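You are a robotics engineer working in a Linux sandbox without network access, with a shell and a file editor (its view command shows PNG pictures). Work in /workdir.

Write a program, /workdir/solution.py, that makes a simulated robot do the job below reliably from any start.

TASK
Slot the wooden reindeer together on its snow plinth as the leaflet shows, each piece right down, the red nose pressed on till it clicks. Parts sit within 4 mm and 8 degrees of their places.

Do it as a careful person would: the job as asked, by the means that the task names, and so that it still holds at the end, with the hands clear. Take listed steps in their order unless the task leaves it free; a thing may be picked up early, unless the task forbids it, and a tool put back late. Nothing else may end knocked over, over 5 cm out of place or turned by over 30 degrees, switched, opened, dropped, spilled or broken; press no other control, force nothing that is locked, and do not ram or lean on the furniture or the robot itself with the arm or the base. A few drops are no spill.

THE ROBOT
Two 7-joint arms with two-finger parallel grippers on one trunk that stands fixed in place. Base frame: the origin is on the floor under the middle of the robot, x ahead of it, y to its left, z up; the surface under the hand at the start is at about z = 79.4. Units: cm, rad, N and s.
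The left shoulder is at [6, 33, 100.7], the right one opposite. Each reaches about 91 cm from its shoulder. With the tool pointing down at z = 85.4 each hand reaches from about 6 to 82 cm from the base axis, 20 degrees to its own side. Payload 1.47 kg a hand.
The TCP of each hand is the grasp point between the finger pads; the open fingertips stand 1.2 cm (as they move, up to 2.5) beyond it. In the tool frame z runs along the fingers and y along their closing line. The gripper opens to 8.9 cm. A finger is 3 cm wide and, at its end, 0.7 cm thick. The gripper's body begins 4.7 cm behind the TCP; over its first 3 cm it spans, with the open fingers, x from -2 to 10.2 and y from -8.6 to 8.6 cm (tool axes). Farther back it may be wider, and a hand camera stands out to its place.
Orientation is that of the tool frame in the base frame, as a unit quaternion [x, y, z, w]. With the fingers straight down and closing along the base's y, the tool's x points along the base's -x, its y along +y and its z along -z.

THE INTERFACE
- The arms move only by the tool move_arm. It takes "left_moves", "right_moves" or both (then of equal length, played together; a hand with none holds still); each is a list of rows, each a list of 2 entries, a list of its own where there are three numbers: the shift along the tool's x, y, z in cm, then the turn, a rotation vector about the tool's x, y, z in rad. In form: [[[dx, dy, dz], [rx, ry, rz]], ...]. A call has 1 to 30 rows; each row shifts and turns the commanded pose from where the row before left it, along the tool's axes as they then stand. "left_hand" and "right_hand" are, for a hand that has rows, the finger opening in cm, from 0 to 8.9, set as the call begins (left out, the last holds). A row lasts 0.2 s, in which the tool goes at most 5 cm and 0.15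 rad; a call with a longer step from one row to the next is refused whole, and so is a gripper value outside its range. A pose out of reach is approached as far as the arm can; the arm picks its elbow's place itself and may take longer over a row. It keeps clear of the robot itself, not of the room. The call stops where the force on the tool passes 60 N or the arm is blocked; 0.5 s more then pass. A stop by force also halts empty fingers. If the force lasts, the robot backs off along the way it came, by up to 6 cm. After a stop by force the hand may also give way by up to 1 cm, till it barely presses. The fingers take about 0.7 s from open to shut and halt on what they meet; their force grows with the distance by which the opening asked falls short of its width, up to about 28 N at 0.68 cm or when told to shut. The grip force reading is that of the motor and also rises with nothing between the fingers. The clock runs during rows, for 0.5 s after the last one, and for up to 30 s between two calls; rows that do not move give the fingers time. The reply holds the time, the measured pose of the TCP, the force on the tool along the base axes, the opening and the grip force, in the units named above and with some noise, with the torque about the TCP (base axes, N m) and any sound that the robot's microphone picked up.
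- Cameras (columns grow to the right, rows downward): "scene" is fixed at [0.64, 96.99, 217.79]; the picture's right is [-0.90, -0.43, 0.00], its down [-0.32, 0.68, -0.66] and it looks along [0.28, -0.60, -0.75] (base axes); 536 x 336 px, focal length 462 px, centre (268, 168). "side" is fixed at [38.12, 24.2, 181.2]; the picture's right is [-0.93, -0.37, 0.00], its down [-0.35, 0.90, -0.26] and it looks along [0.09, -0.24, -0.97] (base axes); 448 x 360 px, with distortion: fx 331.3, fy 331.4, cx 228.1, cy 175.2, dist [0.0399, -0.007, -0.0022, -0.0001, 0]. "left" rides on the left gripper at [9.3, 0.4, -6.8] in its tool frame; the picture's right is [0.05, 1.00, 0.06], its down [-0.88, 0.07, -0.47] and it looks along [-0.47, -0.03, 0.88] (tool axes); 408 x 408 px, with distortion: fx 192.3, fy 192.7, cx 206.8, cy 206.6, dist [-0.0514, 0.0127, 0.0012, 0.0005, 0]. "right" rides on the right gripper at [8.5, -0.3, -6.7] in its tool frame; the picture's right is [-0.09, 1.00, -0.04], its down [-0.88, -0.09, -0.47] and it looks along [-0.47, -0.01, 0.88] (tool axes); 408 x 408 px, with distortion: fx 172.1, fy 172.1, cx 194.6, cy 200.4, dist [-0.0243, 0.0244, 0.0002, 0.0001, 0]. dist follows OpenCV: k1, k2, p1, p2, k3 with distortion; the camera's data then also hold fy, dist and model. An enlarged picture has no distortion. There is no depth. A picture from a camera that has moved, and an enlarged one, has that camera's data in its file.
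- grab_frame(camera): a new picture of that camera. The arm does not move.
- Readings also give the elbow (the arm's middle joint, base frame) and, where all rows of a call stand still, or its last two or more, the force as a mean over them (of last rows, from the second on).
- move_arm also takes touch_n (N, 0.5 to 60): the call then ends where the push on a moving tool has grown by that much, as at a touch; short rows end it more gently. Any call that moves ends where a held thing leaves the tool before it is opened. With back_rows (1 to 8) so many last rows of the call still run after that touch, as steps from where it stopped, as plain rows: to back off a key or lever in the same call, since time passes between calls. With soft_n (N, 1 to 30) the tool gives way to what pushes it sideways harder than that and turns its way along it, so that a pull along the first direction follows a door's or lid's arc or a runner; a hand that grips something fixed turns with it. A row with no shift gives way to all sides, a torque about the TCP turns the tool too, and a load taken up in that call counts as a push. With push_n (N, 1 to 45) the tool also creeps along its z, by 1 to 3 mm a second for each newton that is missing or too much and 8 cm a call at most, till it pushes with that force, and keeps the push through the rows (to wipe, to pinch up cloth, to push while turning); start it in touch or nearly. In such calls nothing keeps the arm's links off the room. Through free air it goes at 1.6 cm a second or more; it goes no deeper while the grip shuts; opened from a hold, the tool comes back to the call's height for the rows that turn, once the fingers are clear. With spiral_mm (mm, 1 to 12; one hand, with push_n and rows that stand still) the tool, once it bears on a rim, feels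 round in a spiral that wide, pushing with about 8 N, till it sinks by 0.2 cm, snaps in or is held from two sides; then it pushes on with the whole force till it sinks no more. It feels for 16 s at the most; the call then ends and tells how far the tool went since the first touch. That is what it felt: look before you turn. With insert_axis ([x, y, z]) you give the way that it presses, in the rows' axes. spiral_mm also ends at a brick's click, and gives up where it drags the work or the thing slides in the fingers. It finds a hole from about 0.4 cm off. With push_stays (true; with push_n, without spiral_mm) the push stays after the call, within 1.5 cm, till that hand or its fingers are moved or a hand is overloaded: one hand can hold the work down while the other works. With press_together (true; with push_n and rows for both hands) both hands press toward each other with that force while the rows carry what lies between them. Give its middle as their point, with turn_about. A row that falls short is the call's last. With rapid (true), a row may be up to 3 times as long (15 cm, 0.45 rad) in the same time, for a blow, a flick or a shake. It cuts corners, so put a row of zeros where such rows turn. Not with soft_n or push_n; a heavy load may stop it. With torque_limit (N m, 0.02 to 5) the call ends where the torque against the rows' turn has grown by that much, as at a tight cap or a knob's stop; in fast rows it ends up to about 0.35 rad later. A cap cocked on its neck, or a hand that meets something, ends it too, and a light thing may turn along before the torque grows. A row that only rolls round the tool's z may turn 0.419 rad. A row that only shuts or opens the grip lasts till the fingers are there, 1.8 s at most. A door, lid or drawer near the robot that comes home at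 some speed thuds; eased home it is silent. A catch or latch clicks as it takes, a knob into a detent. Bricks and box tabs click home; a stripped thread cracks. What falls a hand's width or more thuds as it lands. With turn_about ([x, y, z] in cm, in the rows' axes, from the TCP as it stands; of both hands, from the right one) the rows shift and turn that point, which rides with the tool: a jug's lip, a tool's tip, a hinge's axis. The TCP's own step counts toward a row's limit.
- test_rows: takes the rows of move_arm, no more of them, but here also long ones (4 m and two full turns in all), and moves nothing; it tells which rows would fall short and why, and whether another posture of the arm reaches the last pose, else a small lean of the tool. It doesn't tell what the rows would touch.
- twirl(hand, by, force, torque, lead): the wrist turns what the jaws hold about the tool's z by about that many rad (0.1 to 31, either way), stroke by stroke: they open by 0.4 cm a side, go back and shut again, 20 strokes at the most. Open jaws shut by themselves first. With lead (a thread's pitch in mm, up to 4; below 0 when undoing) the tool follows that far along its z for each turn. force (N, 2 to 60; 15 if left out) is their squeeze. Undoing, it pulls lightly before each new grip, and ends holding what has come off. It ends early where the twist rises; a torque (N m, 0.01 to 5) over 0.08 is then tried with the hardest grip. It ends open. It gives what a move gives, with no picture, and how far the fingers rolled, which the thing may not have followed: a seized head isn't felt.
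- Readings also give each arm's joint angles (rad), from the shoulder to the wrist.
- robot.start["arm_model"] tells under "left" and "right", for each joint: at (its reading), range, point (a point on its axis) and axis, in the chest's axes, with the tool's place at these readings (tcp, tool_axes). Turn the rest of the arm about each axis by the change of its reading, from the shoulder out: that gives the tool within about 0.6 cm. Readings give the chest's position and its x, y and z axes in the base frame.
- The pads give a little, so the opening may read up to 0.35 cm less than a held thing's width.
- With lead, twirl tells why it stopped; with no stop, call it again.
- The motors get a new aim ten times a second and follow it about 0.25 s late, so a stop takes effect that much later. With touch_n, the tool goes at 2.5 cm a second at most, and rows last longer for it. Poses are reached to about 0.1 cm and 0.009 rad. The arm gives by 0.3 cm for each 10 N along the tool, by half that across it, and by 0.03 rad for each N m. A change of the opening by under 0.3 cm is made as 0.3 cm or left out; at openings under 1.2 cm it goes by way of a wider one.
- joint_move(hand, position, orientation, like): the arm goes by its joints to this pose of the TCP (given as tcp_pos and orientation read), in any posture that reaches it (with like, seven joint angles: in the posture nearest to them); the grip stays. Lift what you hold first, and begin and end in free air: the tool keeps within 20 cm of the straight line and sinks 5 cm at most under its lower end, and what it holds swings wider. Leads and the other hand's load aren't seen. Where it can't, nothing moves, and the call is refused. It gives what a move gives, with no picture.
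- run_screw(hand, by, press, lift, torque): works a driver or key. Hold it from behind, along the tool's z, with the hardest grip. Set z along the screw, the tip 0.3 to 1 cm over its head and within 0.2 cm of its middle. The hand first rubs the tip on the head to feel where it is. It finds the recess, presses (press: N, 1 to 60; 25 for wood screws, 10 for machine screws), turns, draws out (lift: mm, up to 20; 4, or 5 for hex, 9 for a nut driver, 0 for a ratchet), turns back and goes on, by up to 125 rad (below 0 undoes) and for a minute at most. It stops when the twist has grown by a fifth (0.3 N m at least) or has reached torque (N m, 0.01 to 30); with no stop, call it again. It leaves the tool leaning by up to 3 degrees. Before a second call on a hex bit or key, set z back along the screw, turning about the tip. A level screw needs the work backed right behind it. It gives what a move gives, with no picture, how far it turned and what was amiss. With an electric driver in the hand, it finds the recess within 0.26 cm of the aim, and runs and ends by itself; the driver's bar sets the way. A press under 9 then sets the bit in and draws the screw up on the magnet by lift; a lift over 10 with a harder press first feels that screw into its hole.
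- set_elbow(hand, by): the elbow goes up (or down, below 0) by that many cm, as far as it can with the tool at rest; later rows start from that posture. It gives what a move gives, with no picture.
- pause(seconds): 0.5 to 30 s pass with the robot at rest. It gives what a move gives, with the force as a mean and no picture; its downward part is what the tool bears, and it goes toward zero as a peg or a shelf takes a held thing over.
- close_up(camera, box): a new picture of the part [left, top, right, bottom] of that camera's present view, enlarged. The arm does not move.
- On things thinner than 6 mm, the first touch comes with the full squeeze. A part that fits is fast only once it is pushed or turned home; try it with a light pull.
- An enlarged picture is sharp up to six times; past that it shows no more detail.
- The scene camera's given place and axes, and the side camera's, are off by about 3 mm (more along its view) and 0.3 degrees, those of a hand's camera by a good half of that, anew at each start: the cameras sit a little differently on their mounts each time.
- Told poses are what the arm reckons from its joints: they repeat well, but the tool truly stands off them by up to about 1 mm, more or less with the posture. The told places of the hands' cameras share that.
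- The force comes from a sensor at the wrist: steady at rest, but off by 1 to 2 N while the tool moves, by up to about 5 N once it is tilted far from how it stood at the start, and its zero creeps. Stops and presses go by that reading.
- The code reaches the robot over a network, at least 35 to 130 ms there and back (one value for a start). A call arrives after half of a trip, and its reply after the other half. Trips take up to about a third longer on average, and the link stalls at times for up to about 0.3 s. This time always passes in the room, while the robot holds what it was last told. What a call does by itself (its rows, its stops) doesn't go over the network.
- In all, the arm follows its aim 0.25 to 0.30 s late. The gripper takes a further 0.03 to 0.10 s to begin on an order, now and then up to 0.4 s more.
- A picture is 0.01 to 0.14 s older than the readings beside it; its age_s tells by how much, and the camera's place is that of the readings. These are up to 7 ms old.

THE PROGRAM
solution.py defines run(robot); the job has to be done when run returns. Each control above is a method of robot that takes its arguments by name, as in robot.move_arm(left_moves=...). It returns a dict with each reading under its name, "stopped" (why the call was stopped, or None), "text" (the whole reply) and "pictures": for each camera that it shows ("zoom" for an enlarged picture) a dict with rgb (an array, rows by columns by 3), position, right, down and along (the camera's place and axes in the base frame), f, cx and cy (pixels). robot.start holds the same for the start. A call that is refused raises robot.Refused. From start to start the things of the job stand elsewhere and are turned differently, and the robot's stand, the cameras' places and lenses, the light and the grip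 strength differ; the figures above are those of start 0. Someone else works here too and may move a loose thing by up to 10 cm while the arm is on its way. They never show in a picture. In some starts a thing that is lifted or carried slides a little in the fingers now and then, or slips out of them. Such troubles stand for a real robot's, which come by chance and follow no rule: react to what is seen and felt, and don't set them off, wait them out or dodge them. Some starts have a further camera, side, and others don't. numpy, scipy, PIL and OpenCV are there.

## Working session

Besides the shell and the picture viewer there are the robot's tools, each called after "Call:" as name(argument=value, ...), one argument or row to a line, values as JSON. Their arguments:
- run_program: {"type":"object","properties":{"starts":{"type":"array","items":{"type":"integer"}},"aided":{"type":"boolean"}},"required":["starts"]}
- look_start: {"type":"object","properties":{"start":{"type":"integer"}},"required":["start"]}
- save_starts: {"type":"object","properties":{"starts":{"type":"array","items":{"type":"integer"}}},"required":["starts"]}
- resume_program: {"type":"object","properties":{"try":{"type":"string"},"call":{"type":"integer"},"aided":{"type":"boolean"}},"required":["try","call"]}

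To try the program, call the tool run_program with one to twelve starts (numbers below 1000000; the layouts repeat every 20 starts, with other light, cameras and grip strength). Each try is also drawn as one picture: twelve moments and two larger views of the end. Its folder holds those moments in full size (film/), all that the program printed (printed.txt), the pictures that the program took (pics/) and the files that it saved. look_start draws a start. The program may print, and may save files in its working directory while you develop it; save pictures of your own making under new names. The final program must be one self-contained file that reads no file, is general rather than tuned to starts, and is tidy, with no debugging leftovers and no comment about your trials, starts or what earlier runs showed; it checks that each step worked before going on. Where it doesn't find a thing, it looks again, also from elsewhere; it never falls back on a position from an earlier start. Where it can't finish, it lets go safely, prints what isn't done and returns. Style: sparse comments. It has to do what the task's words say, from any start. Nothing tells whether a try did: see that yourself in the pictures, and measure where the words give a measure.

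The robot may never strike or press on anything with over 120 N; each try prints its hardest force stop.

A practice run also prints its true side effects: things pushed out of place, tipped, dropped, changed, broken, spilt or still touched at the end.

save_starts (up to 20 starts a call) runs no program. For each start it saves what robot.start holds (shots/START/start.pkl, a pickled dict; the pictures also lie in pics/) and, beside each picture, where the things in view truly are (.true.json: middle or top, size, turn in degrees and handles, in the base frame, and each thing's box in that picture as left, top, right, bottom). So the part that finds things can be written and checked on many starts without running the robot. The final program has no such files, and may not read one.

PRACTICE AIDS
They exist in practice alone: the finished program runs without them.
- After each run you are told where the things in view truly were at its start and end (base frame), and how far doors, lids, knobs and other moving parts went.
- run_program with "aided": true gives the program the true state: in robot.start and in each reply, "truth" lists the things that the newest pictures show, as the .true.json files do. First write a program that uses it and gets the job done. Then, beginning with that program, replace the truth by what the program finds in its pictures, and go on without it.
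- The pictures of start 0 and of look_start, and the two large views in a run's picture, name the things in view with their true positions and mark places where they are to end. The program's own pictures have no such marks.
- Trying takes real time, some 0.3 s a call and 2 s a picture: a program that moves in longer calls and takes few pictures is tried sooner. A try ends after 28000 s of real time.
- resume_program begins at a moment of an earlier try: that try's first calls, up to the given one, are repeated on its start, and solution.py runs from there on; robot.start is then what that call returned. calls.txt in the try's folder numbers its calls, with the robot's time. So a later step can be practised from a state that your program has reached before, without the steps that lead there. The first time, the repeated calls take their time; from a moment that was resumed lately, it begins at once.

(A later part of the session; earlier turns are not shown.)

```bash
cd /workdir && cat src/d_shapes.py src/e_model.py src/f_plinth.py
```

```text
# ---------------------------------------------------------------- the kit
# Outlines in cm at nominal size, anticlockwise; the kit's true stretch is measured in the run.

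THICK, PLINTH_HIGH, NOSE_RADIUS, NOSE_FLAT = 0.6, 1.8, 1.0, 0.8
LEG_X, HOLE_Y, BACK_HIGH = 5.2, 2.5, 5.0

HALF_OUTLINES = {
    'legs': [(0, 7.6), (0.8, 7.3), (1.5, 6.0), (1.85, 4.2), (1.85, 0.25), (2.0, 0), (3.05, 0), (3.2, 0.25),
             (3.2, 1.7), (2.9, 4.2), (3.1, 8.0), (2.7, 10.3), (1.6, 11.8), (0.52, 11.8), (0.32, 11.5), (0.32, 9.8)],
    'rib': [(0.32, 2.8), (0.32, 0.3), (0.52, 0), (1.6, 0), (2.25, 1.1), (2.4, 2.6), (2.25, 4.0), (1.6, 5.2),
            (0.75, 5.78)],
    'saddle': [(0.32, 2.8), (0.32, 0.3), (0.52, 0), (2.05, 0), (2.65, 1.0), (2.8, 2.5), (2.7, 3.95),
               (2.0, 5.75), (0.85, 6.39)],
    'tail': [(0.32, 1.2), (0.32, 0.3), (0.52, 0), (1.2, 0), (1.39, 3.0), (1.0, 4.35), (0, 5.6)],
    'ears': [(0.32, 1.2), (0.32, 0.3), (0.52, 0), (1.42, 0), (1.48, 1.25), (2.5, 1.45), (3.6, 2.35), (4.02, 3.4),
             (3.9, 3.55), (2.8, 3.38), (1.12, 2.42), (0.82, 2.68)],
    'antlers': [(0.32, 1.4), (0.32, 0.3), (0.52, 0), (1.5, 0), (1.5, 2.05), (1.25, 2.6), (2.3, 3.9), (3.05, 4.95),
                (5.0, 5.5), (6.03, 7.1), (5.95, 7.5), (5.5, 7.5), (4.55, 6.1), (3.72, 5.9), (4.0, 7.5),
                (5.25, 8.55), (5.3, 9.0), (4.9, 9.15), (4.22, 8.7), (4.25, 9.35), (3.85, 9.68), (3.4, 9.4),
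                (3.12, 7.85), (2.5, 8.5), (2.1, 8.5), (1.98, 8.1), (2.9, 6.85), (2.8, 6.3), (1.88, 4.95),
                (1.45, 5.9), (1.5, 7.1), (1.2, 7.35), (0.87, 7.15), (0.8, 5.7), (1.33, 4.2), (0.5, 3.15)],
}
BODY_OUTLINE = [
    (-7.0, 0), (-5.72, 0), (-5.52, 0.3), (-5.52, 2.0), (-4.88, 2.0), (-4.88, 0.3), (-4.68, 0), (4.68, 0),
    (4.88, 0.3), (4.88, 2.0), (5.52, 2.0), (5.52, 0.3), (5.72, 0), (6.6, 0), (7.4, 0.45), (8.2, 2.4), (8.6, 5.4),
    (9.35, 7.75), (10.8, 8.25), (13.7, 8.6), (14.4, 9.4), (14.25, 10.3), (12.3, 10.35), (11.6, 10.8),
    (10.45, 11.65), (9.82, 11.7), (9.62, 11.4), (9.62, 10.4), (8.98, 10.4), (8.98, 11.4), (8.78, 11.7),
    (7.52, 11.7), (7.32, 11.4), (7.32, 10.4), (6.68, 10.4), (6.68, 11.4), (6.48, 11.7), (6.0, 11.6), (5.35, 7.5),
    (4.35, 5.6), (3.1, 5.2), (2.92, 4.9), (2.92, 3.2), (2.28, 3.2), (2.28, 4.7), (2.08, 5.0), (0.52, 5.0),
    (0.32, 4.7), (0.32, 3.2), (-0.32, 3.2), (-0.32, 4.7), (-0.52, 5.0), (-2.08, 5.0), (-2.28, 4.7), (-2.28, 3.2),
    (-2.92, 3.2), (-2.92, 4.7), (-3.12, 5.0), (-6.68, 5.05), (-6.88, 4.7), (-6.88, 3.8), (-7.52, 3.8),
    (-7.52, 4.7), (-7.7, 5.0), (-8.15, 4.8), (-8.62, 3.1), (-8.2, 0.9)]

# The holders on the board: place in the board's axes and length.
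HOLDERS = [(-19, 5.5, 7.8), (-31, 5.5, 7.8), (22.25, 5.5, 17.9), (-19, -4, 6.0), (-31, -4, 6.0), (-25, -13.5, 6.8),
           (17, -14.5, 4.0), (31, -14.5, 4.4), (25, -5, 4.4)]
HOLDER_WIDE, HOLDER_HIGH = 2.1, 1.2
BOARD = (-37.0, 39.0, -19.0, 10.0)
BOARD_THICK = 0.9
ZONES, MIDDLE_ZONE = [(-36, -14, -16, 9), (4, 37, -20, 8)], (-14, 14, -22, 8)
SEARCH_ORDER = ['body', 'legs', 'legs', 'antlers', 'saddle', 'rib', 'rib', 'ears', 'tail', 'nose']

# The leaflet's steps: the part, its place on what bears it, and how far above that the two first meet.
Step = namedtuple('Step', 'name kind x z entry')
STEPS = [Step('front legs', 'legs', LEG_X, 0.6, 1.2), Step('hind legs', 'legs', -LEG_X, 0.6, 1.2),
         Step('body', 'body', 0.0, 7.8, 4.0), Step('nose', 'nose', 13.3, 10.35, 0.9),
         Step('front rib', 'rib', 2.6, 0.4, 4.8), Step('hind rib', 'rib', -2.6, 0.4, 4.6),
         Step('saddle', 'saddle', 0.0, 0.4, 4.6), Step('tail', 'tail', -7.2, 2.6, 2.45),
         Step('ears', 'ears', 7.0, 9.2, 2.5), Step('antlers', 'antlers', 9.3, 9.0, 2.7)]


def mirrored(half):
    return list(half) + [(-x, z) for x, z in reversed(half) if x > 0]


def rectangle(x, y, length, width):
    return [(x + a * length / 2, y + b * width / 2) for a, b in ((-1, -1), (1, -1), (1, 1), (-1, 1))]


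class Plate:
    """Outlines (the first one anticlockwise, holes clockwise) drawn out along a third axis."""

    CELL = 0.02
    dark_cut = 1

    def __init__(self, loops, thick=THICK, lying=False, spacing=0.16):
        self.loops = [np.array(loop, float) for loop in loops]
        self.half = thick / 2
        self.frame = pose([0, 0, self.half]) if lying else pose(R=rot([np.pi / 2, 0, 0]))
        self.low = np.r_[self.loops[0].min(0), -self.half]
        self.high = np.r_[self.loops[0].max(0), self.half]
        points, tangents = [], []
        for loop in self.loops:
            for a, b in zip(loop, np.roll(loop, -1, 0)):
                n = max(1, int(round(np.linalg.norm(b - a) / spacing)))
                points.append(a + np.outer((np.arange(n) + 0.5) / n, b - a))
                tangents.append(np.tile(unit(b - a), (n, 1)))
        self.points, self.tangents = np.vstack(points), np.vstack(tangents)
        self.normals = self.tangents[:, ::-1] * [1, -1]
        self.origin = self.low[:2] - 0.1
        self.mask = np.zeros(np.ceil((self.high[:2] + 0.1 - self.origin) / self.CELL).astype(int)[::-1], np.uint8)
        cv2.fillPoly(self.mask, [np.round((v - self.origin) / self.CELL).astype(np.int32) for v in self.loops], 1)
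        depth = cv2.distanceTransform(self.mask, cv2.DIST_L2, 3)[7::15, 7::15] * self.CELL
        cells = np.argwhere(depth > 0)
        self.area = (cells[:, ::-1] * 15 + 7) * self.CELL + self.origin
        self.inner = self.area[depth[depth > 0] > 0.2]
        self.corners = self.on_faces(self.loops[0])
        self.surface = self.on_faces(np.vstack([self.loops[0], self.points[::2], self.inner[::5]]))

    def on_faces(self, flat):
        return np.vstack([np.c_[flat, np.full(len(flat), sign * self.half)] for sign in (-1, 1)])

    @staticmethod
    def shadows(corners):
        """Polygons that cover the plate in a picture, from its corners' pixels."""
        a, b = np.split(corners, 2)
        return [a, b, *np.stack([a, b, np.roll(b, 1, 0), np.roll(a, 1, 0)], 1)]

    def covers(self, points):
        cell = ((points[..., :2] - self.origin) / self.CELL + 0.5).astype(int)
        rows, columns = self.mask.shape
        return self.mask[np.clip(cell[..., 1], 0, rows - 1), np.clip(cell[..., 0], 0, columns - 1)] > 0

    def hides(self, eye, points):
        """Which points the plate hides from the eye, all in the plate's axes."""
        way = unit(eye - points)
        near, far = box_span(points, way, self.low, self.high)
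        near = np.maximum(near, 0.0)
        hit = far > near + 0.02
        steps = near[hit, None] + (far - near)[hit, None] * np.linspace(0.02, 0.98, 20)
        hit[hit] = self.covers(points[hit, None] + steps[..., None] * way[hit, None]).any(1)
        return hit

    def face_points(self, eye):
        flat = self.inner[::max(1, len(self.inner) // 150)]
        return np.c_[flat, np.full(len(flat), np.sign(eye[2]) * (self.half + 0.02))]

    def edges(self, eye):
        """Edge points facing the eye: place, tangent, outward way, whether the face (not the cut) lies inside."""
        cut = ((eye[:2] - self.points) * self.normals).sum(1) > 0
        found = []
        for sign in (-1, 1):
            face = sign * eye[2] > self.half + 0.05 * np.linalg.norm(eye - (self.low + self.high) / 2)
            keep = cut | face
            zero = np.zeros(keep.sum())
            out = np.c_[self.normals[keep], zero] if face else np.c_[zero, zero, zero + sign]
            found.append((np.c_[self.points[keep], zero + sign * self.half], np.c_[self.tangents[keep], zero],
                          out, zero + face, np.c_[self.normals[keep], zero + sign]))
        loop = self.loops[0]
        before, after = unit(loop - np.roll(loop, 1, 0)), unit(np.roll(loop, -1, 0) - loop)
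        shown = [((eye[:2] - loop) * t[:, ::-1] * [1, -1]).sum(1) > 0 for t in (before, after)]
        keep = (shown[0] != shown[1]) & (before[:, 0] * after[:, 1] > before[:, 1] * after[:, 0])
        zero = np.zeros(keep.sum())
        out = np.where(shown[0][:, None], before, -after)[keep]
        for level in (-0.5, 0.0, 0.5):
            found.append((np.c_[loop[keep], zero + level * self.half], np.c_[zero, zero, zero + 1],
                          np.c_[out, zero], zero, np.c_[unit(before - after)[keep], zero]))
        return [np.concatenate(column) for column in zip(*found)]


class Ball:
    """The nose, with the mouth of its hole at the origin. It answers the same questions as a plate."""

    dark_cut = 0
    frame = np.eye(4)
    centre = UP * NOSE_FLAT
    low, high = centre - NOSE_RADIUS, centre + NOSE_RADIUS

    def __init__(self):
        z, angle = np.linspace(-0.99, 0.99, 80), np.arange(80) * 2.39996
        self.ways = np.c_[np.sqrt(1 - z * z) * np.cos(angle), np.sqrt(1 - z * z) * np.sin(angle), z]
        self.points = self.corners = self.surface = np.maximum(self.centre + NOSE_RADIUS * self.ways, [-9, -9, 0])

    @staticmethod
    def shadows(corners):
        return [cv2.convexHull(corners)]

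    def hides(self, eye, points):
        way, towards = unit(eye - points), self.centre - points
        return ((towards * way).sum(1) > 0.12) & (np.linalg.norm(np.cross(towards, way), axis=1) < NOSE_RADIUS)

    def face_points(self, eye):
        facing = self.ways @ unit(eye - self.centre)
        return self.surface[(facing > 0.4) & (facing < 0.85) & (self.surface[:, 2] > 0.1)]

    def edges(self, eye):
        sight = unit(eye - self.centre)
        angles = np.linspace(0, 2 * np.pi, 48, endpoint=False)
        out = np.c_[np.cos(angles), np.sin(angles)] @ pointing(sight, np.cross(sight, [1.0, 0.1, 0.0]))[:, :2].T
        out = out[out[:, 2] * NOSE_RADIUS > 0.05 - NOSE_FLAT]
        return [self.centre + NOSE_RADIUS * out, np.cross(sight, out), out, np.ones(len(out)), out]


def box_span(points, way, low, high):
    way = np.where(np.abs(way) < 1e-9, 1e-9, way)
    a, b = (low - points) / way, (high - points) / way
    return np.minimum(a, b).max(-1), np.maximum(a, b).min(-1)


def holder(length):
    plate = Plate([rectangle(0, 0, length, HOLDER_WIDE), rectangle(0, 0, length - 1.3, 0.8)[::-1]], HOLDER_HIGH, True, 0.3)
    plate.dark_cut = 0
    return plate


def make_plates():
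    plates = {name: Plate([mirrored(half)]) for name, half in HALF_OUTLINES.items()}
    plates['body'], plates['nose'] = Plate([BODY_OUTLINE]), Ball()
    angles = np.linspace(0, 2 * np.pi, 96, endpoint=False)
    holes = [rectangle(a * LEG_X, b * HOLE_Y, 0.8, 1.5)[::-1] for a in (-1, 1) for b in (-1, 1)]
    plates['plinth'] = Plate([np.c_[10.8 * np.cos(angles), 6 * np.sin(angles)]] + holes, PLINTH_HIGH, True)
    plates['board'] = Plate([[(BOARD[i], BOARD[j]) for i, j in ((0, 2), (1, 2), (1, 3), (0, 3))]], BOARD_THICK, True, 0.3)
    plates['board'].frame = pose(-UP * BOARD_THICK / 2)
    return plates


class Thing:
    """A plate at a pose. `stretch` (level, upright) is shared by the whole kit."""

    def __init__(self, kind, plate, stretch, T=None):
        self.kind, self.plate, self.stretch, self.T = kind, plate, stretch, T

    @property
    def scale(self):
        return self.stretch[[0, 0, 1]]

    @property
    def shaping(self):
        return np.diag(np.r_[self.scale, 1]) @ self.plate.frame

    @property
    def A(self):
        return self.T @ self.shaping

    def at(self, points):
        return apply(self.T, np.asarray(points, float) * self.scale)

    @property
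    def middle(self):
        return apply(self.A, (self.plate.low + self.plate.high) / 2)

    def outline(self):
        return apply(self.A, self.plate.corners)

    def cloud(self):
        return apply(self.A, self.plate.surface)

    def hides(self, eye, points):
        back = np.linalg.inv(self.A)
        return self.plate.hides(apply(back, eye), apply(back, points))


def fingertip(opening):
    """How far the fingertips stand beyond the TCP."""
    return np.interp(opening, [0, 2.5, 4.5, 6.5, 8.9], [2.5, 2.5, 2.35, 2.0, 1.2])


def hand_boxes(opening):
    """The hand as boxes (low corner, high corner) in the tool's axes."""
    w, tip = opening / 2, fingertip(opening)
    boxes = [((-2.4, -5.3, -8), (2.4, 5.3, -4.5)), ((-3.9, -5.5, -30), (3.9, 5.5, -8)),
             ((-5.0, -2.0, -11), (0, 2.0, -6.0)), ((3, -0.9, -12), (8, 0.9, -7.8)),
             ((7.2, -2.0, -10.8), (11.8, 2.0, -5.6))]
    finger = [(1.35, 0.7, 0, 4.0), (1.55, 0.7, 0.2, 4.0), (0.95, 1.25, 0.9, 4.0), (1.6, 1.7, 3.9, 7.5),
              (1.0, 2.9, 4.7, 7.5), (1.0, 4.1, 5.6, 8.0), (1.0, min(5.4, 8.6 - w), 6.5, 9.5)]
    for half, thick, start, end in finger:
        boxes += [((-half, w, tip - end), (half, w + thick, tip - start)),
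                  ((-half, -w - thick, tip - end), (half, -w, tip - start))]
    return np.array(boxes)


def hand_points(opening):
    shares = np.stack(np.meshgrid([0, 1], [0, 0.5, 1], [0, 0.35, 0.7, 1]), -1).reshape(-1, 1, 3)
    boxes = hand_boxes(opening)
    return (boxes[:, 0] + shares * (boxes[:, 1] - boxes[:, 0])).reshape(-1, 3)


def hand_hides(T, opening, eye, points):
    points = apply(inverse(T), points)
    way = apply(inverse(T), eye) - points
    length = np.linalg.norm(way, axis=1)
    boxes = hand_boxes(opening)[:, :, None]
    near, far = box_span(points, way / length[:, None], boxes[:, 0] - [0.15, 0.03, 0.15],
                         boxes[:, 1] + [0.15, 0.03, 0.15])
    return ((far > np.maximum(near, 0)) & (far < length - 3)).any(0)


def hand_clearance(T, opening, points):
    points = apply(inverse(T), points)
    points = points[(np.abs(points - [3, 0, -12]) < [11, 11, 17]).all(1)]
    if not len(points):
        return 2.0
    boxes = hand_boxes(opening)[:, :, None]
    gap = np.maximum(boxes[:, 0] - points, points - boxes[:, 1])
    return min(2.0, (np.linalg.norm(np.maximum(gap, 0), axis=2) + np.minimum(gap.max(2), 0)).min())


def hand_lowest(T, opening):
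    boxes = hand_boxes(opening)
    return T[2, 3] + (boxes * T[2, :3]).min(1).sum(1).min()


# ---------------------------------------------------------------- finding the plinth

def ovals(picture):
    """Bright blobs that are level ovals of the plinth's proportions: (ray per cm of drop, length per cm, yaw)."""
    grey = cv2.GaussianBlur(cv2.cvtColor(picture.rgb, cv2.COLOR_RGB2GRAY), (0, 0), 0.7)
    eye, found = picture.T[:3, 3], []
    for level in range(90, 250, 10):
        for contour in cv2.findContours((grey > level).astype(np.uint8), cv2.RETR_LIST, cv2.CHAIN_APPROX_NONE)[0]:
            if cv2.contourArea(contour, True) > -200:
                continue
            flat = picture.on_level(contour[:, 0], eye[2] - 100)[:, :2] - eye[:2]
            middle, (short, long), angle = cv2.fitEllipse(flat.astype(np.float32))
            if not 1.62 * short < long < 2.0 * short:
                continue
            yaw = np.radians(angle + 90)
            local = (flat - middle) @ rot(UP * yaw)[:2, :2] / [long / 2, short / 2]
            rough = np.std(np.linalg.norm(local, axis=1))
            if rough < 0.03:
                found.append((rough, np.r_[middle, -100] / 100, long / 100, yaw))
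    kept = []
    for _, ray, length, yaw in sorted(found, key=lambda f: f[0]):
        if all(np.linalg.norm(ray - other[1]) > length / 3 for other in kept):
            kept.append((eye, ray, length, yaw))
    return kept


def match_ovals(found):
    """The plinth's pose and level stretch from two views that agree, or None."""
    best = (np.inf, None)
    for i, a in enumerate(found):
        for b in found[:i]:
            if np.linalg.norm(np.cross(unit(a[1]), unit(b[1]))) < 0.15 or abs(np.sin(a[3] - b[3])) > 0.12:
                continue
            drops = np.linalg.lstsq(np.c_[a[1], -b[1]], b[0] - a[0], rcond=None)[0]
            tops = [v[0] + v[1] * drop for v, drop in zip((a, b), drops)]
            sizes = drops * [a[2], b[2]] / 21.6
            if np.linalg.norm(tops[0] - tops[1]) > 2.5 or sizes.min() < 0.75 or sizes.max() > 1.25 \
                    or np.ptp(sizes) > 0.1 or drops.sum() > best[0]:
                continue
            near = int(np.argmin(drops))
            yaw = (a, b)[near][3] % np.pi - np.pi
            best = (drops.sum(), (pose(tops[near] - UP * PLINTH_HIGH * sizes[near], rot(UP * yaw)), sizes[near]))
    return best[1]
```

```bash
cd /workdir && cat src/g_fit.py src/h_search.py src/k_grasp.py
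```

```text
# ---------------------------------------------------------------- fitting shapes to pictures

def sample(image, pixels):
    pixels = np.asarray(pixels, np.float32)
    grid = pixels.reshape(len(pixels), -1, 2)
    values = cv2.remap(image, grid[..., 0], grid[..., 1], cv2.INTER_LINEAR, borderMode=cv2.BORDER_REPLICATE)
    return values.reshape(pixels.shape[:-1] + image.shape[2:])


def ramp(value, zero, one):
    return np.clip((value - zero) / (one - zero), 0, 1)


def tint(rgb):
    """Brightness, red over green and green over blue, as logarithms."""
    log = np.log(rgb + 10.0)
    return np.stack([np.log(rgb.mean(-1) + 10.0), log[..., 0] - log[..., 1], log[..., 1] - log[..., 2]], -1)


def in_sight(picture, points, things):
    eye = picture.T[:3, 3]
    seen = picture.inside(picture.project(points), 3)
    for thing in things:
        seen[seen] = ~thing.hides(eye, points[seen])
    for T, opening in picture.hands:
        seen[seen] = ~hand_hides(T, opening, eye, points[seen])
    return seen


class Trace:
    """The edges of one thing in one picture."""

    def __init__(self, picture, thing, things):
        self.picture, self.thing = picture, thing
        plate, A = thing.plate, thing.A
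        eye = apply(np.linalg.inv(A), picture.T[:3, 3])
        self.pixel = max((thing.middle - picture.T[:3, 3]) @ picture.T[:3, 2], 5.0) / picture.f
        points, tangents, outward, face, clear = plate.edges(eye)
        seen = in_sight(picture, apply(A, points + 0.06 * clear), things)
        across = points * [1, 1, -1]
        self.points, self.tangents, self.outward = points, tangents, outward
        pixels, normals = self.lines()
        band = ((picture.project(apply(A, across)) - pixels) * normals).sum(1)
        # contrast: 1 where the dark cut lies inside, -1 where it lies outside, 0 where only the face shows
        contrast = np.where(face > 0, np.where(band > 1.0, -1, 0), 1) * plate.dark_cut
        seen &= (face > 0) | (np.abs(band) > 2.5) | (tangents[:, 2] > 0.5)
        # edges that run toward the eye are thinned out in step with their foreshortening
        seen &= np.arange(len(seen)) * 0.618 % 1 < np.linalg.norm(np.cross(tangents, unit(eye - points)), axis=1)
        self.points, self.tangents, self.outward = points[seen], tangents[seen], outward[seen]
        self.contrast, self.count = contrast[seen], int(seen.sum())
        self.weight, self.found, self.normals = np.zeros(self.count), pixels[seen], normals[seen]
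        inner = plate.face_points(eye)
        self.inner = inner[in_sight(picture, apply(A, inner), things)]

    def lines(self):
        A, project = self.thing.A, self.picture.project
        pixels = project(apply(A, self.points))
        normals = unit(project(apply(A, self.points + 0.01 * self.tangents)) - pixels)[:, ::-1] * [1, -1]
        away = project(apply(A, self.points + 0.01 * self.outward)) - pixels
        return pixels, normals * np.where((normals * away).sum(1) < 0, -1, 1)[:, None]

    def search(self, reach):
        """Looks for each edge point within `reach` cm of where it is expected."""
        pixels, self.normals = self.lines()
        grain = max(1.0, 0.035 / self.pixel)
        reach = max(reach / self.pixel, 2.5 * grain)
        offsets = grain * np.arange(-np.ceil(reach / grain) - 3, np.ceil(reach / grain) + 3.1, 0.5)
        image = self.picture.smooth
        profile = sample(image, pixels[:, None] + offsets[:, None] * self.normals[:, None])
        slope = 2 * gaussian_filter1d(profile, 1.2, axis=1, order=1)
        contrast = self.contrast[:, None]
        colourful = np.sqrt(slope.mean(2) ** 2 + 6 * slope.var(2))
        slope = np.where(contrast == 0, colourful, contrast * slope.mean(2))
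        inside, outside = np.roll(profile, 4, 1), np.roll(profile, -4, 1)
        step = contrast * np.log((outside.max(2) + 6) / (inside.max(2) + 6))
        likely = np.where(contrast == 0, 1.0, ramp(step, -0.1, 0.5))
        if len(self.inner) >= 4:
            colour = np.median(tint(sample(image, self.picture.project(apply(self.thing.A, self.inner)))), axis=0)
            spread = np.r_[0.8, 0.12 + 0.35 * np.abs(colour[1:])]
            like = np.exp(-0.5 * (((tint(inside) - colour) / spread) ** 2).sum(2))
            likely = likely * np.where(contrast <= 0, like, 1.0)
        peak = (slope > np.roll(slope, 1, 1)) & (slope >= np.roll(slope, -1, 1)) & (np.abs(offsets) <= reach)
        merit = peak * likely * np.sqrt(ramp(slope / (profile.mean(2) + 25), 0.02, 0.16))
        k = np.clip((merit * np.exp(-0.7 * (offsets / reach) ** 2)).argmax(1), 1, len(offsets) - 2)
        n = np.arange(self.count)
        a, b, c = slope[n, k - 1], slope[n, k], slope[n, k + 1]
        offset = offsets[k] + 0.25 * grain * np.clip((c - a) / np.maximum(2 * b - a - c, 1e-6), -1, 1)
        self.found, self.weight = pixels + offset[:, None] * self.normals, merit[n, k]

    def misses(self):
        pixels = self.picture.project(apply(self.thing.A, self.points))
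        return ((pixels - self.found) * self.normals).sum(1) * self.pixel

    def hits(self):
        return (np.abs(self.misses()) < max(0.06, 1.1 * self.pixel)) & (self.weight > 0.2)


def pose_knob(things, spread, frame=None):
    """Lets things move as one, in the axes of the first; spread holds the expected size of each of six changes."""
    base = things[0].T.copy() if frame is None else frame
    offsets = [inverse(base) @ thing.T for thing in things]

    def put(x):
        moved = base @ pose(x[:3], rot(x[3:]))
        for thing, offset in zip(things, offsets):
            thing.T = moved @ offset
    return put, np.array(spread, float)


def stretch_knob(stretch, spread):
    base = stretch.copy()

    def put(x):
        stretch[:] = base + x
    return put, np.array(spread, float)


def mount_knob(arm):
    def put(x):
        arm.correction = pose(x[:3], rot(x[3:]))
    return put, np.array([0.2, 0.2, 0.25, 0.003, 0.003, 0.003])


def place_knob(picture, spread=0.06):
    """The arm's own error at the moment of one picture."""
    def put(x):
        picture.offset = x
    return put, np.full(3, spread)


def fit(pictures, targets, things, knobs, reaches=(0.5, 0.3, 0.15, 0.08)):
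    """Turns the knobs until the targets' edges lie on those in the pictures. Returns the traces."""
    spread = np.concatenate([s for _, s in knobs])
    cuts = np.cumsum([len(s) for _, s in knobs])[:-1]
    x, traces = np.zeros(len(spread)), []

    def misses(values):
        for (put, _), part in zip(knobs, np.split(values * spread, cuts)):
            put(part)
        return np.concatenate([trace.misses() for trace in traces])

    for reach in reaches:
        traces = [Trace(picture, target, things) for picture in pictures for target in targets]
        traces = [trace for trace in traces if trace.count >= 5]
        if not traces:
            break
        for trace in traces:
            trace.search(reach)
        trust = np.concatenate([t.weight * min(1, 50 / t.count) / (0.03 ** 2 + t.pixel ** 2) for t in traces])
        width = np.concatenate([np.full(t.count, max(reach / 4, 0.8 * t.pixel)) for t in traces])
        base = misses(x)
        J = np.column_stack([(misses(x + step) - base) / 0.01 if s else 0 * base
                             for step, s in zip(0.01 * np.eye(len(x)), spread)])
        change = np.zeros(len(x))
        for ease in (3, 2, 1.4, 1, 1, 1):
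            w = trust / (1 + ((base + J @ change) / (ease * width)) ** 2) ** 1.5
            change = -np.linalg.solve(J.T @ (J * w[:, None]) + np.eye(len(x)), J.T @ (w * base) + x)
        x = x + change
        misses(x)
    return traces


def agreement(traces, thing=None, least=20):
    """The share of a thing's expected edges that the pictures show."""
    traces = [trace for trace in traces if thing in (None, trace.thing)]
    return sum(trace.hits().sum() for trace in traces) / max(least, sum(trace.count for trace in traces))


# ---------------------------------------------------------------- searching for parts

PAIRS = np.triu_indices(3)


def silhouette(picture, thing, mask):
    points = thing.outline()
    if ((points - picture.T[:3, 3]) @ picture.T[:3, 2]).min() > 1:
        for polygon in thing.plate.shadows(np.round(picture.project(points)).astype(np.int32)):
            cv2.fillPoly(mask, [polygon], 1)


class Evidence:
    """What the pixels of a picture look like against the board, and how its edges run in the board's axes."""

    def __init__(self, picture, board):
        self.picture = picture
        u, v = np.meshgrid(np.arange(*BOARD[:2], 0.5), np.arange(*BOARD[2:], 0.5))
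        pixels = picture.project(board.at(np.c_[u.ravel(), v.ravel(), 0 * u.ravel()]))
        pixels = pixels[picture.inside(pixels)]
        soft = cv2.GaussianBlur(picture.smooth, (0, 0), 0.6)
        colours = tint(soft)
        ground = sample(colours, pixels) if len(pixels) > 50 else colours.reshape(-1, 3)
        light, red, yellow = np.moveaxis(colours - np.median(ground, axis=0), 2, 0)
        self.red = ramp(red - 0.5 * np.abs(yellow), 0.35, 0.6)
        self.dark = ramp(light, -0.3, -0.7) * (1 - self.red)
        self.dark *= 1 - cv2.morphologyEx(self.dark, cv2.MORPH_OPEN, np.ones((int(picture.f / 20),) * 2, np.uint8))
        self.wood = ramp(red + yellow, 0.15, 0.35) * (1 - self.red)

        gx, gy = (cv2.Sobel(np.log(soft + 25), -1, i, 1 - i) / 8 for i in (1, 0))
        power = (gx * gx + gy * gy).mean(2) + 0.035 ** 2
        c, s = ((v.mean(2) / power)[..., None] for v in (gx * gx - gy * gy, 2 * gx * gy))
        axes = board.T[:3, :3].T @ picture.T[:3, :3]
        grid = np.stack(np.meshgrid(*(np.arange(n) for n in picture.size)), -1)
        a, b = (axes[:, i] - (grid[..., i, None] - picture.centre[i]) / picture.f * axes[:, 2] for i in (0, 1))
        (a1, a2), (b1, b2) = ([w[..., k] for k in PAIRS] for w in (a, b))
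        self.runs = c * (b1 * b2 - a1 * a2) - s * (a1 * b2 + b1 * a2)

        far = picture.T[:3, 3] + 60 * picture.rays(grid[4::8, 4::8])
        hidden = np.zeros(far.shape[:2])
        for T, opening in picture.hands:
            hidden += hand_hides(T, opening, picture.T[:3, 3], far.reshape(-1, 3)).reshape(hidden.shape)
        self.hidden = cv2.resize(hidden, tuple(picture.size)) > 0.01

    def free(self, known):
        """The pixels that neither a hand nor a known thing accounts for."""
        mask = self.hidden.astype(np.uint8)
        for thing in known:
            silhouette(self.picture, thing, mask)
        return 1 - cv2.dilate(mask, np.ones((3, 3), np.uint8))

    def layers(self, kind, known):
        """Votes for a cut edge, a face and the six terms of an edge's run, then each pixel's weight."""
        face = {'saddle': self.red, 'tail': 0.5 - 0.5 * self.red, 'antlers': 0.5 + 0.3 * self.wood}.get(kind, self.wood)
        votes = np.dstack([self.dark, np.maximum(face, 0.5 * self.dark) - 0.5, self.runs, np.ones_like(face)])
        votes = cv2.GaussianBlur((votes * self.free(known)[..., None]).astype(np.float32), (0, 0), 1.0)
        return [np.ascontiguousarray(v) for v in np.split(votes, 3, axis=2)]


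class Scan:
    """Votes of several pictures, level by level over a zone of the board, for where one part is."""

    CELL = 0.25

    def __init__(self, part, evidence, known, board, zone):
        self.part, self.board, self.levels = part, board, {}
        self.layers = [(e.picture, e.layers(part.kind, known)) for e in evidence]
        self.low = np.array(zone[::2]) * board.stretch[0]
        self.size = np.ceil((np.array(zone[1::2]) * board.stretch[0] - self.low) / self.CELL).astype(int)
        self.pad = int(0.6 * np.linalg.norm(part.plate.high - part.plate.low) / self.CELL) + 2

    def votes(self, level):
        if level not in self.levels:
            total, corner = 0, [*(self.low - self.pad * self.CELL), level * self.CELL]
            for picture, layers in self.layers:
                K = np.array([[picture.f, 0, picture.centre[0]], [0, picture.f, picture.centre[1]], [0, 0, 1]])
                M = inverse(picture.T) @ self.board.T
                H = K @ np.column_stack([M[:3, 0] * self.CELL, M[:3, 1] * self.CELL, apply(M, corner)])
                total += np.dstack([cv2.warpPerspective(layer, H, tuple(self.size + 2 * self.pad),
                                                        flags=cv2.INTER_LINEAR | cv2.WARP_INVERSE_MAP)
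                                    for layer in layers])
            self.levels[level] = np.ascontiguousarray(np.moveaxis(total[..., :8] / (total[..., 8:] + 0.7), 2, 0))
        return self.levels[level]

    def probes(self, A):
        """Points of the part, each with the weights that it gives to the eight votes."""
        plate, upright = self.part.plate, abs(A[2, 2]) < 0.5
        top = 0.0 if upright else plate.half * np.sign(A[2, 2])
        cut, inner, rim, tangents = (v[::max(1, len(v) // n)] for v, n in (
            (plate.points[plate.normals @ A[2, :2] > 0.6], 30), (plate.inner, 30), (plate.points, 70),
            (plate.tangents, 70)))
        sides = plate.half * (-1) ** np.arange(len(rim)) if upright else np.full(len(rim), top)
        return ([((*p, 0), {0: 1 / len(cut)}) for p in cut] + [((*p, top), {1: 1 / len(inner)}) for p in inner]
                + [((*p, side), dict(enumerate(2 / len(rim) * ((2 - np.eye(3)) * np.outer(t, t))[PAIRS], 2)))
                   for p, side, t in zip(rim, sides, unit(tangents @ A[:3, :2].T))])

    def poses(self, R, height, count):
        """The likeliest poses, with their scores, of the part tilted by R with its lowest point at this height."""
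        plate, rest = self.part.plate, pose(R=R)
        middle = apply(rest @ self.part.shaping, (plate.low + plate.high) / 2)
        rest[:3, 3] = [-middle[0], -middle[1], height - apply(rest @ self.part.shaping, plate.corners)[:, 2].min()]
        A, body = rest @ self.part.shaping, self.part.kind == 'body'
        repeats = 2 if R[2, 2] > 0.99 and not body else 1
        turns = np.radians(np.arange(0, 360 / repeats, 3 if body else 5))
        spins = np.array([rot(UP * turn) for turn in turns])
        scores = np.zeros((len(turns), self.size[1], self.size[0]), np.float32)
        for point, weights in self.probes(A):
            place = apply(A, point) / self.CELL
            vote = sum(np.float32(w) * self.votes(round(place[2]))[k] for k, w in weights.items())
            for score, (i, j, _) in zip(scores, np.round(spins @ place).astype(int) + self.pad):
                score += vote[j:j + self.size[1], i:i + self.size[0]]
        found = []
        for _ in range(count):
            k, j, i = np.unravel_index(scores.argmax(), scores.shape)
            place = [*(self.low + self.CELL * np.array([i, j])), 0]
            found.append((scores[k, j, i], self.board.T @ pose(place, spins[k]) @ rest))
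            scores[np.cos((turns - turns[k]) * repeats) > 0.8, max(j - 5, 0):j + 6, max(i - 5, 0):i + 6] = -9
        return found

    def standing(self):
        return self.poses(np.eye(3), 0.0, 5)

    def lying(self):
        heights = np.array([-BOARD_THICK, 0, HOLDER_HIGH / 2, HOLDER_HIGH, PLINTH_HIGH]) * self.board.stretch[1]
        found = [v for R in self.faces() for height in heights for v in self.poses(R, height, 4)]
        return best_of(found, 10) + [v for height in heights[[0, -1]] for v in self.poses(np.eye(3), height, 2)]

    def leaning(self):
        return best_of([v for R in self.faces() for tilt in (0.25, 0.5, 0.8, 1.1, 1.35, 1.57)
                        for way in np.arange(8) * np.pi / 4 for height in (0.0, 1.5)
                        for v in self.poses(rot(tilt * heading(way)) @ R, height, 1)], 24)

    def faces(self):
        return [rot([sign * np.pi / 2, 0, 0]) for sign in (1, -1)[:1 + (self.part.kind == 'body')]]


def best_of(scored, count):
    return sorted(scored, key=lambda v: -v[0])[:count]


def red_balls(evidence, known, radius):
    """Places where red blobs of the nose's size meet in two pictures."""
    rays, places = [], []
    for e in evidence:
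        stats, middles = cv2.connectedComponentsWithStats(((e.red > 0.5) * e.free(known)).astype(np.uint8))[2:]
        for area, middle in zip(stats[1:, 4], middles[1:]):
            ray = e.picture.rays(middle)
            if area > 20:
                rays.append((e.picture.T[:3, 3], unit(ray), np.sqrt(area / np.pi / (ray @ ray) ** 1.5) / e.picture.f))
    for i, a in enumerate(rays):
        for b in rays[:i]:
            if np.linalg.norm(a[0] - b[0]) < 4:
                continue
            lengths = np.linalg.lstsq(np.c_[a[1], -b[1]], b[0] - a[0], rcond=None)[0]
            ends = [v[0] + v[1] * length for v, length in zip((a, b), lengths)]
            sizes = lengths * [a[2], b[2]] / radius
            if np.linalg.norm(ends[0] - ends[1]) < 0.7 and sizes.min() > 0.55 and sizes.max() < 1.35 \
                    and all(np.linalg.norm(ends[0] - place) > 0.5 for place in places):
                places.append(np.mean(ends, 0))
    return places


# ---------------------------------------------------------------- grasps

# hand: the tool's pose in the part's axes; wide and loose: the openings before the grip and after it.
Grasp = namedtuple('Grasp', 'cost by hand width wide loose')
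PAD = 1.5


def face_grasps(part):
    """Grips on the two faces of a plate, with the fingers leaning in its plane."""
    cells = part.plate.area * part.stretch
    balance, width = cells[:, 0].mean(), THICK * part.stretch[0]
    grasps = []
    for lean in (0.0, 0.25, -0.25, 0.5, -0.5, 0.8, -0.8, 1.15, -1.15, 1.55, -1.55, 2.3, -2.3, np.pi):
        side, ahead = np.array([np.cos(lean), 0, np.sin(lean)]), np.array([np.sin(lean), 0, -np.cos(lean)])
        across, along = cells @ side[::2], cells @ ahead[::2]
        for offset in np.arange(np.ceil(across.min() * 3), across.max() * 3) / 3:
            under = np.abs(across - offset) < PAD
            for depth in along[under].min() + np.array([0.9, 1.3, 1.7, 2.2, 2.8, 3.5]):
                pad = cells[under & (along < depth)]
                area, lever = 0.09 * len(pad), abs(pad[:, 0].mean() - balance)
                if area < 1.5 or lever > 3.5:
                    continue
                cost = 3 / area + 0.2 * lever / np.sqrt(pad.var(0).sum()) + 0.6 * abs(lean)
                place = offset * side + (depth - fingertip(width)) * ahead
                grasps += [Grasp(cost, 'faces', pose(place, pointing(ahead, sign * side)), width, 2.0, 1.3)
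                           for sign in (-1, 1)]
    return grasps


def pinches(across, along, middle, reach):
    """Where pads that reach so far to either side of `middle` can pinch an outline: low, high, flaw."""
    away = np.abs(along - middle)
    core = np.sort(across[away < 0.6 * reach])
    for run in np.split(core, np.flatnonzero(np.diff(core) > 1.6) + 1) + [core]:
        if len(run) < 2 or not 0.9 < run[-1] - run[0] < 8.6:
            continue
        near = (across > run[0] - 1.2) & (across < run[-1] + 1.2)
        slants, touches, ends = [], [], []
        for sign, end in ((-1, run[0]), (1, run[-1])):
            out = sign * (across - end)
            most = out[near & (away < reach)].max()
            slants.append(2.5 * (out[near & (away < reach + 0.4)].max() - most))
            touches.append(along[near & (away < reach) & (out > most - 0.05)])
            ends.append(end + sign * most)
        skew = max(0, touches[0].min() - touches[1].max(), touches[1].min() - touches[0].max()) / np.ptp(ends)
        if max(slants) < 0.3 and skew < 0.12 and np.ptp(ends) < 8.6:
            yield ends[0], ends[1], sum(slants) + 3 * skew, np.concatenate(touches).mean()


def edge_grasps(part):
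    """Grips on two cut edges of a plate that lies on its side. A leaning finger grips with its corner."""
    cells = part.plate.area * part.stretch
    points = np.vstack([part.plate.points * part.stretch, cells])
    down = np.array([0, -np.sign(part.T[2, 1]), 0])
    grasps = []
    for angle in np.arange(0, np.pi - 0.01, np.pi / 18):
        closing, strip = np.array([np.cos(angle), 0, np.sin(angle)]), np.array([-np.sin(angle), 0, np.cos(angle)])
        across, along = points @ closing[::2], points @ strip[::2]
        for middle in np.arange(along.min(), along.max(), 0.3):
            for reach, leans in ((PAD - 0.2, [0.0]), (0.5, [0.45, -0.45, 0.75, -0.75])):
                for low, high, flaw, touch in set(pinches(across, along, middle, reach)):
                    width, centre = high - low, closing * (low + high) / 2
                    lever = np.linalg.norm((centre + touch * strip)[::2] - cells.mean(0))
                    for lean in leans:
                        ahead = np.cos(lean) * down + np.sin(lean) * strip
                        side = np.cos(lean) * strip - np.sin(lean) * down
                        # the middle of the pad's rounded corner, or of its end
                        corner = centre + middle * strip + (THICK / 2 * part.stretch[0] - 0.08 - 0.35) * down
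                        place = corner + np.sign(lean) * (PAD - 0.3) * side - (fingertip(width) - 0.35) * ahead
                        cost = 1.5 + 2 * flaw + 0.2 * lever + max(0, width - 7.6)
                        grasps += [Grasp(cost, 'edges', pose(place, pointing(ahead, sign * side)), width,
                                         min(width + 1.0, OPEN), min(width + 0.8, OPEN)) for sign in (-1, 1)]
    return grasps


def ball_grasps(part):
    """Grips on the nose's equator, with the fingers closing across its hole."""
    radius, grasps = NOSE_RADIUS * part.stretch[0], []
    level = np.arctan2(part.T[2, 1], part.T[2, 0])
    for spin in level + np.arange(0, 2 * np.pi - 0.01, np.pi / 8):
        for lean in np.arange(-10, 11) * np.pi / 10:
            R = rot(UP * spin) @ pointing(-UP, heading(0)) @ rot([0, lean, 0])
            for aside in (0.0, 0.45, -0.45, 0.9, -0.9):
                place = UP * NOSE_FLAT * part.stretch[1] - R @ [aside, 0, fingertip(2 * radius) - 0.55]
                grasps.append(Grasp(1.2 * abs(lean) + 0.6 * abs(aside), 'ball', pose(place, R), 2 * radius,
                                    2 * radius + 1.2, 2 * radius + 0.8))
    return grasps


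def grasps_of(part):
    if part.kind == 'nose':
        grasps = ball_grasps(part)
    else:
        flatness = abs(part.T[2, 1])
        grasps = (face_grasps(part) if flatness < 0.93 else []) + (edge_grasps(part) if flatness > 0.4 else [])
    return sorted((g for g in grasps if (part.T @ g.hand)[2, 2] < -0.35), key=lambda g: g.cost)


def way_in(T):
    """The direction, about upward, along which the open fingers come and go."""
    return unit(UP - T[2, 1] * T[:3, 1])


def room(T, opening, way, points):
    """The hand's least clearance on its way to T."""
    points = points[np.linalg.norm(points - apply(T, [2, 0, -12]), axis=1) < 28]
    least = hand_clearance(T, opening, points)
    for back in (1.0, 2.2, 3.6, 5.2, 7.5):
        if least > 0:
            least = min(least, hand_clearance(shifted(T, back * way), opening, points))
    return least
```

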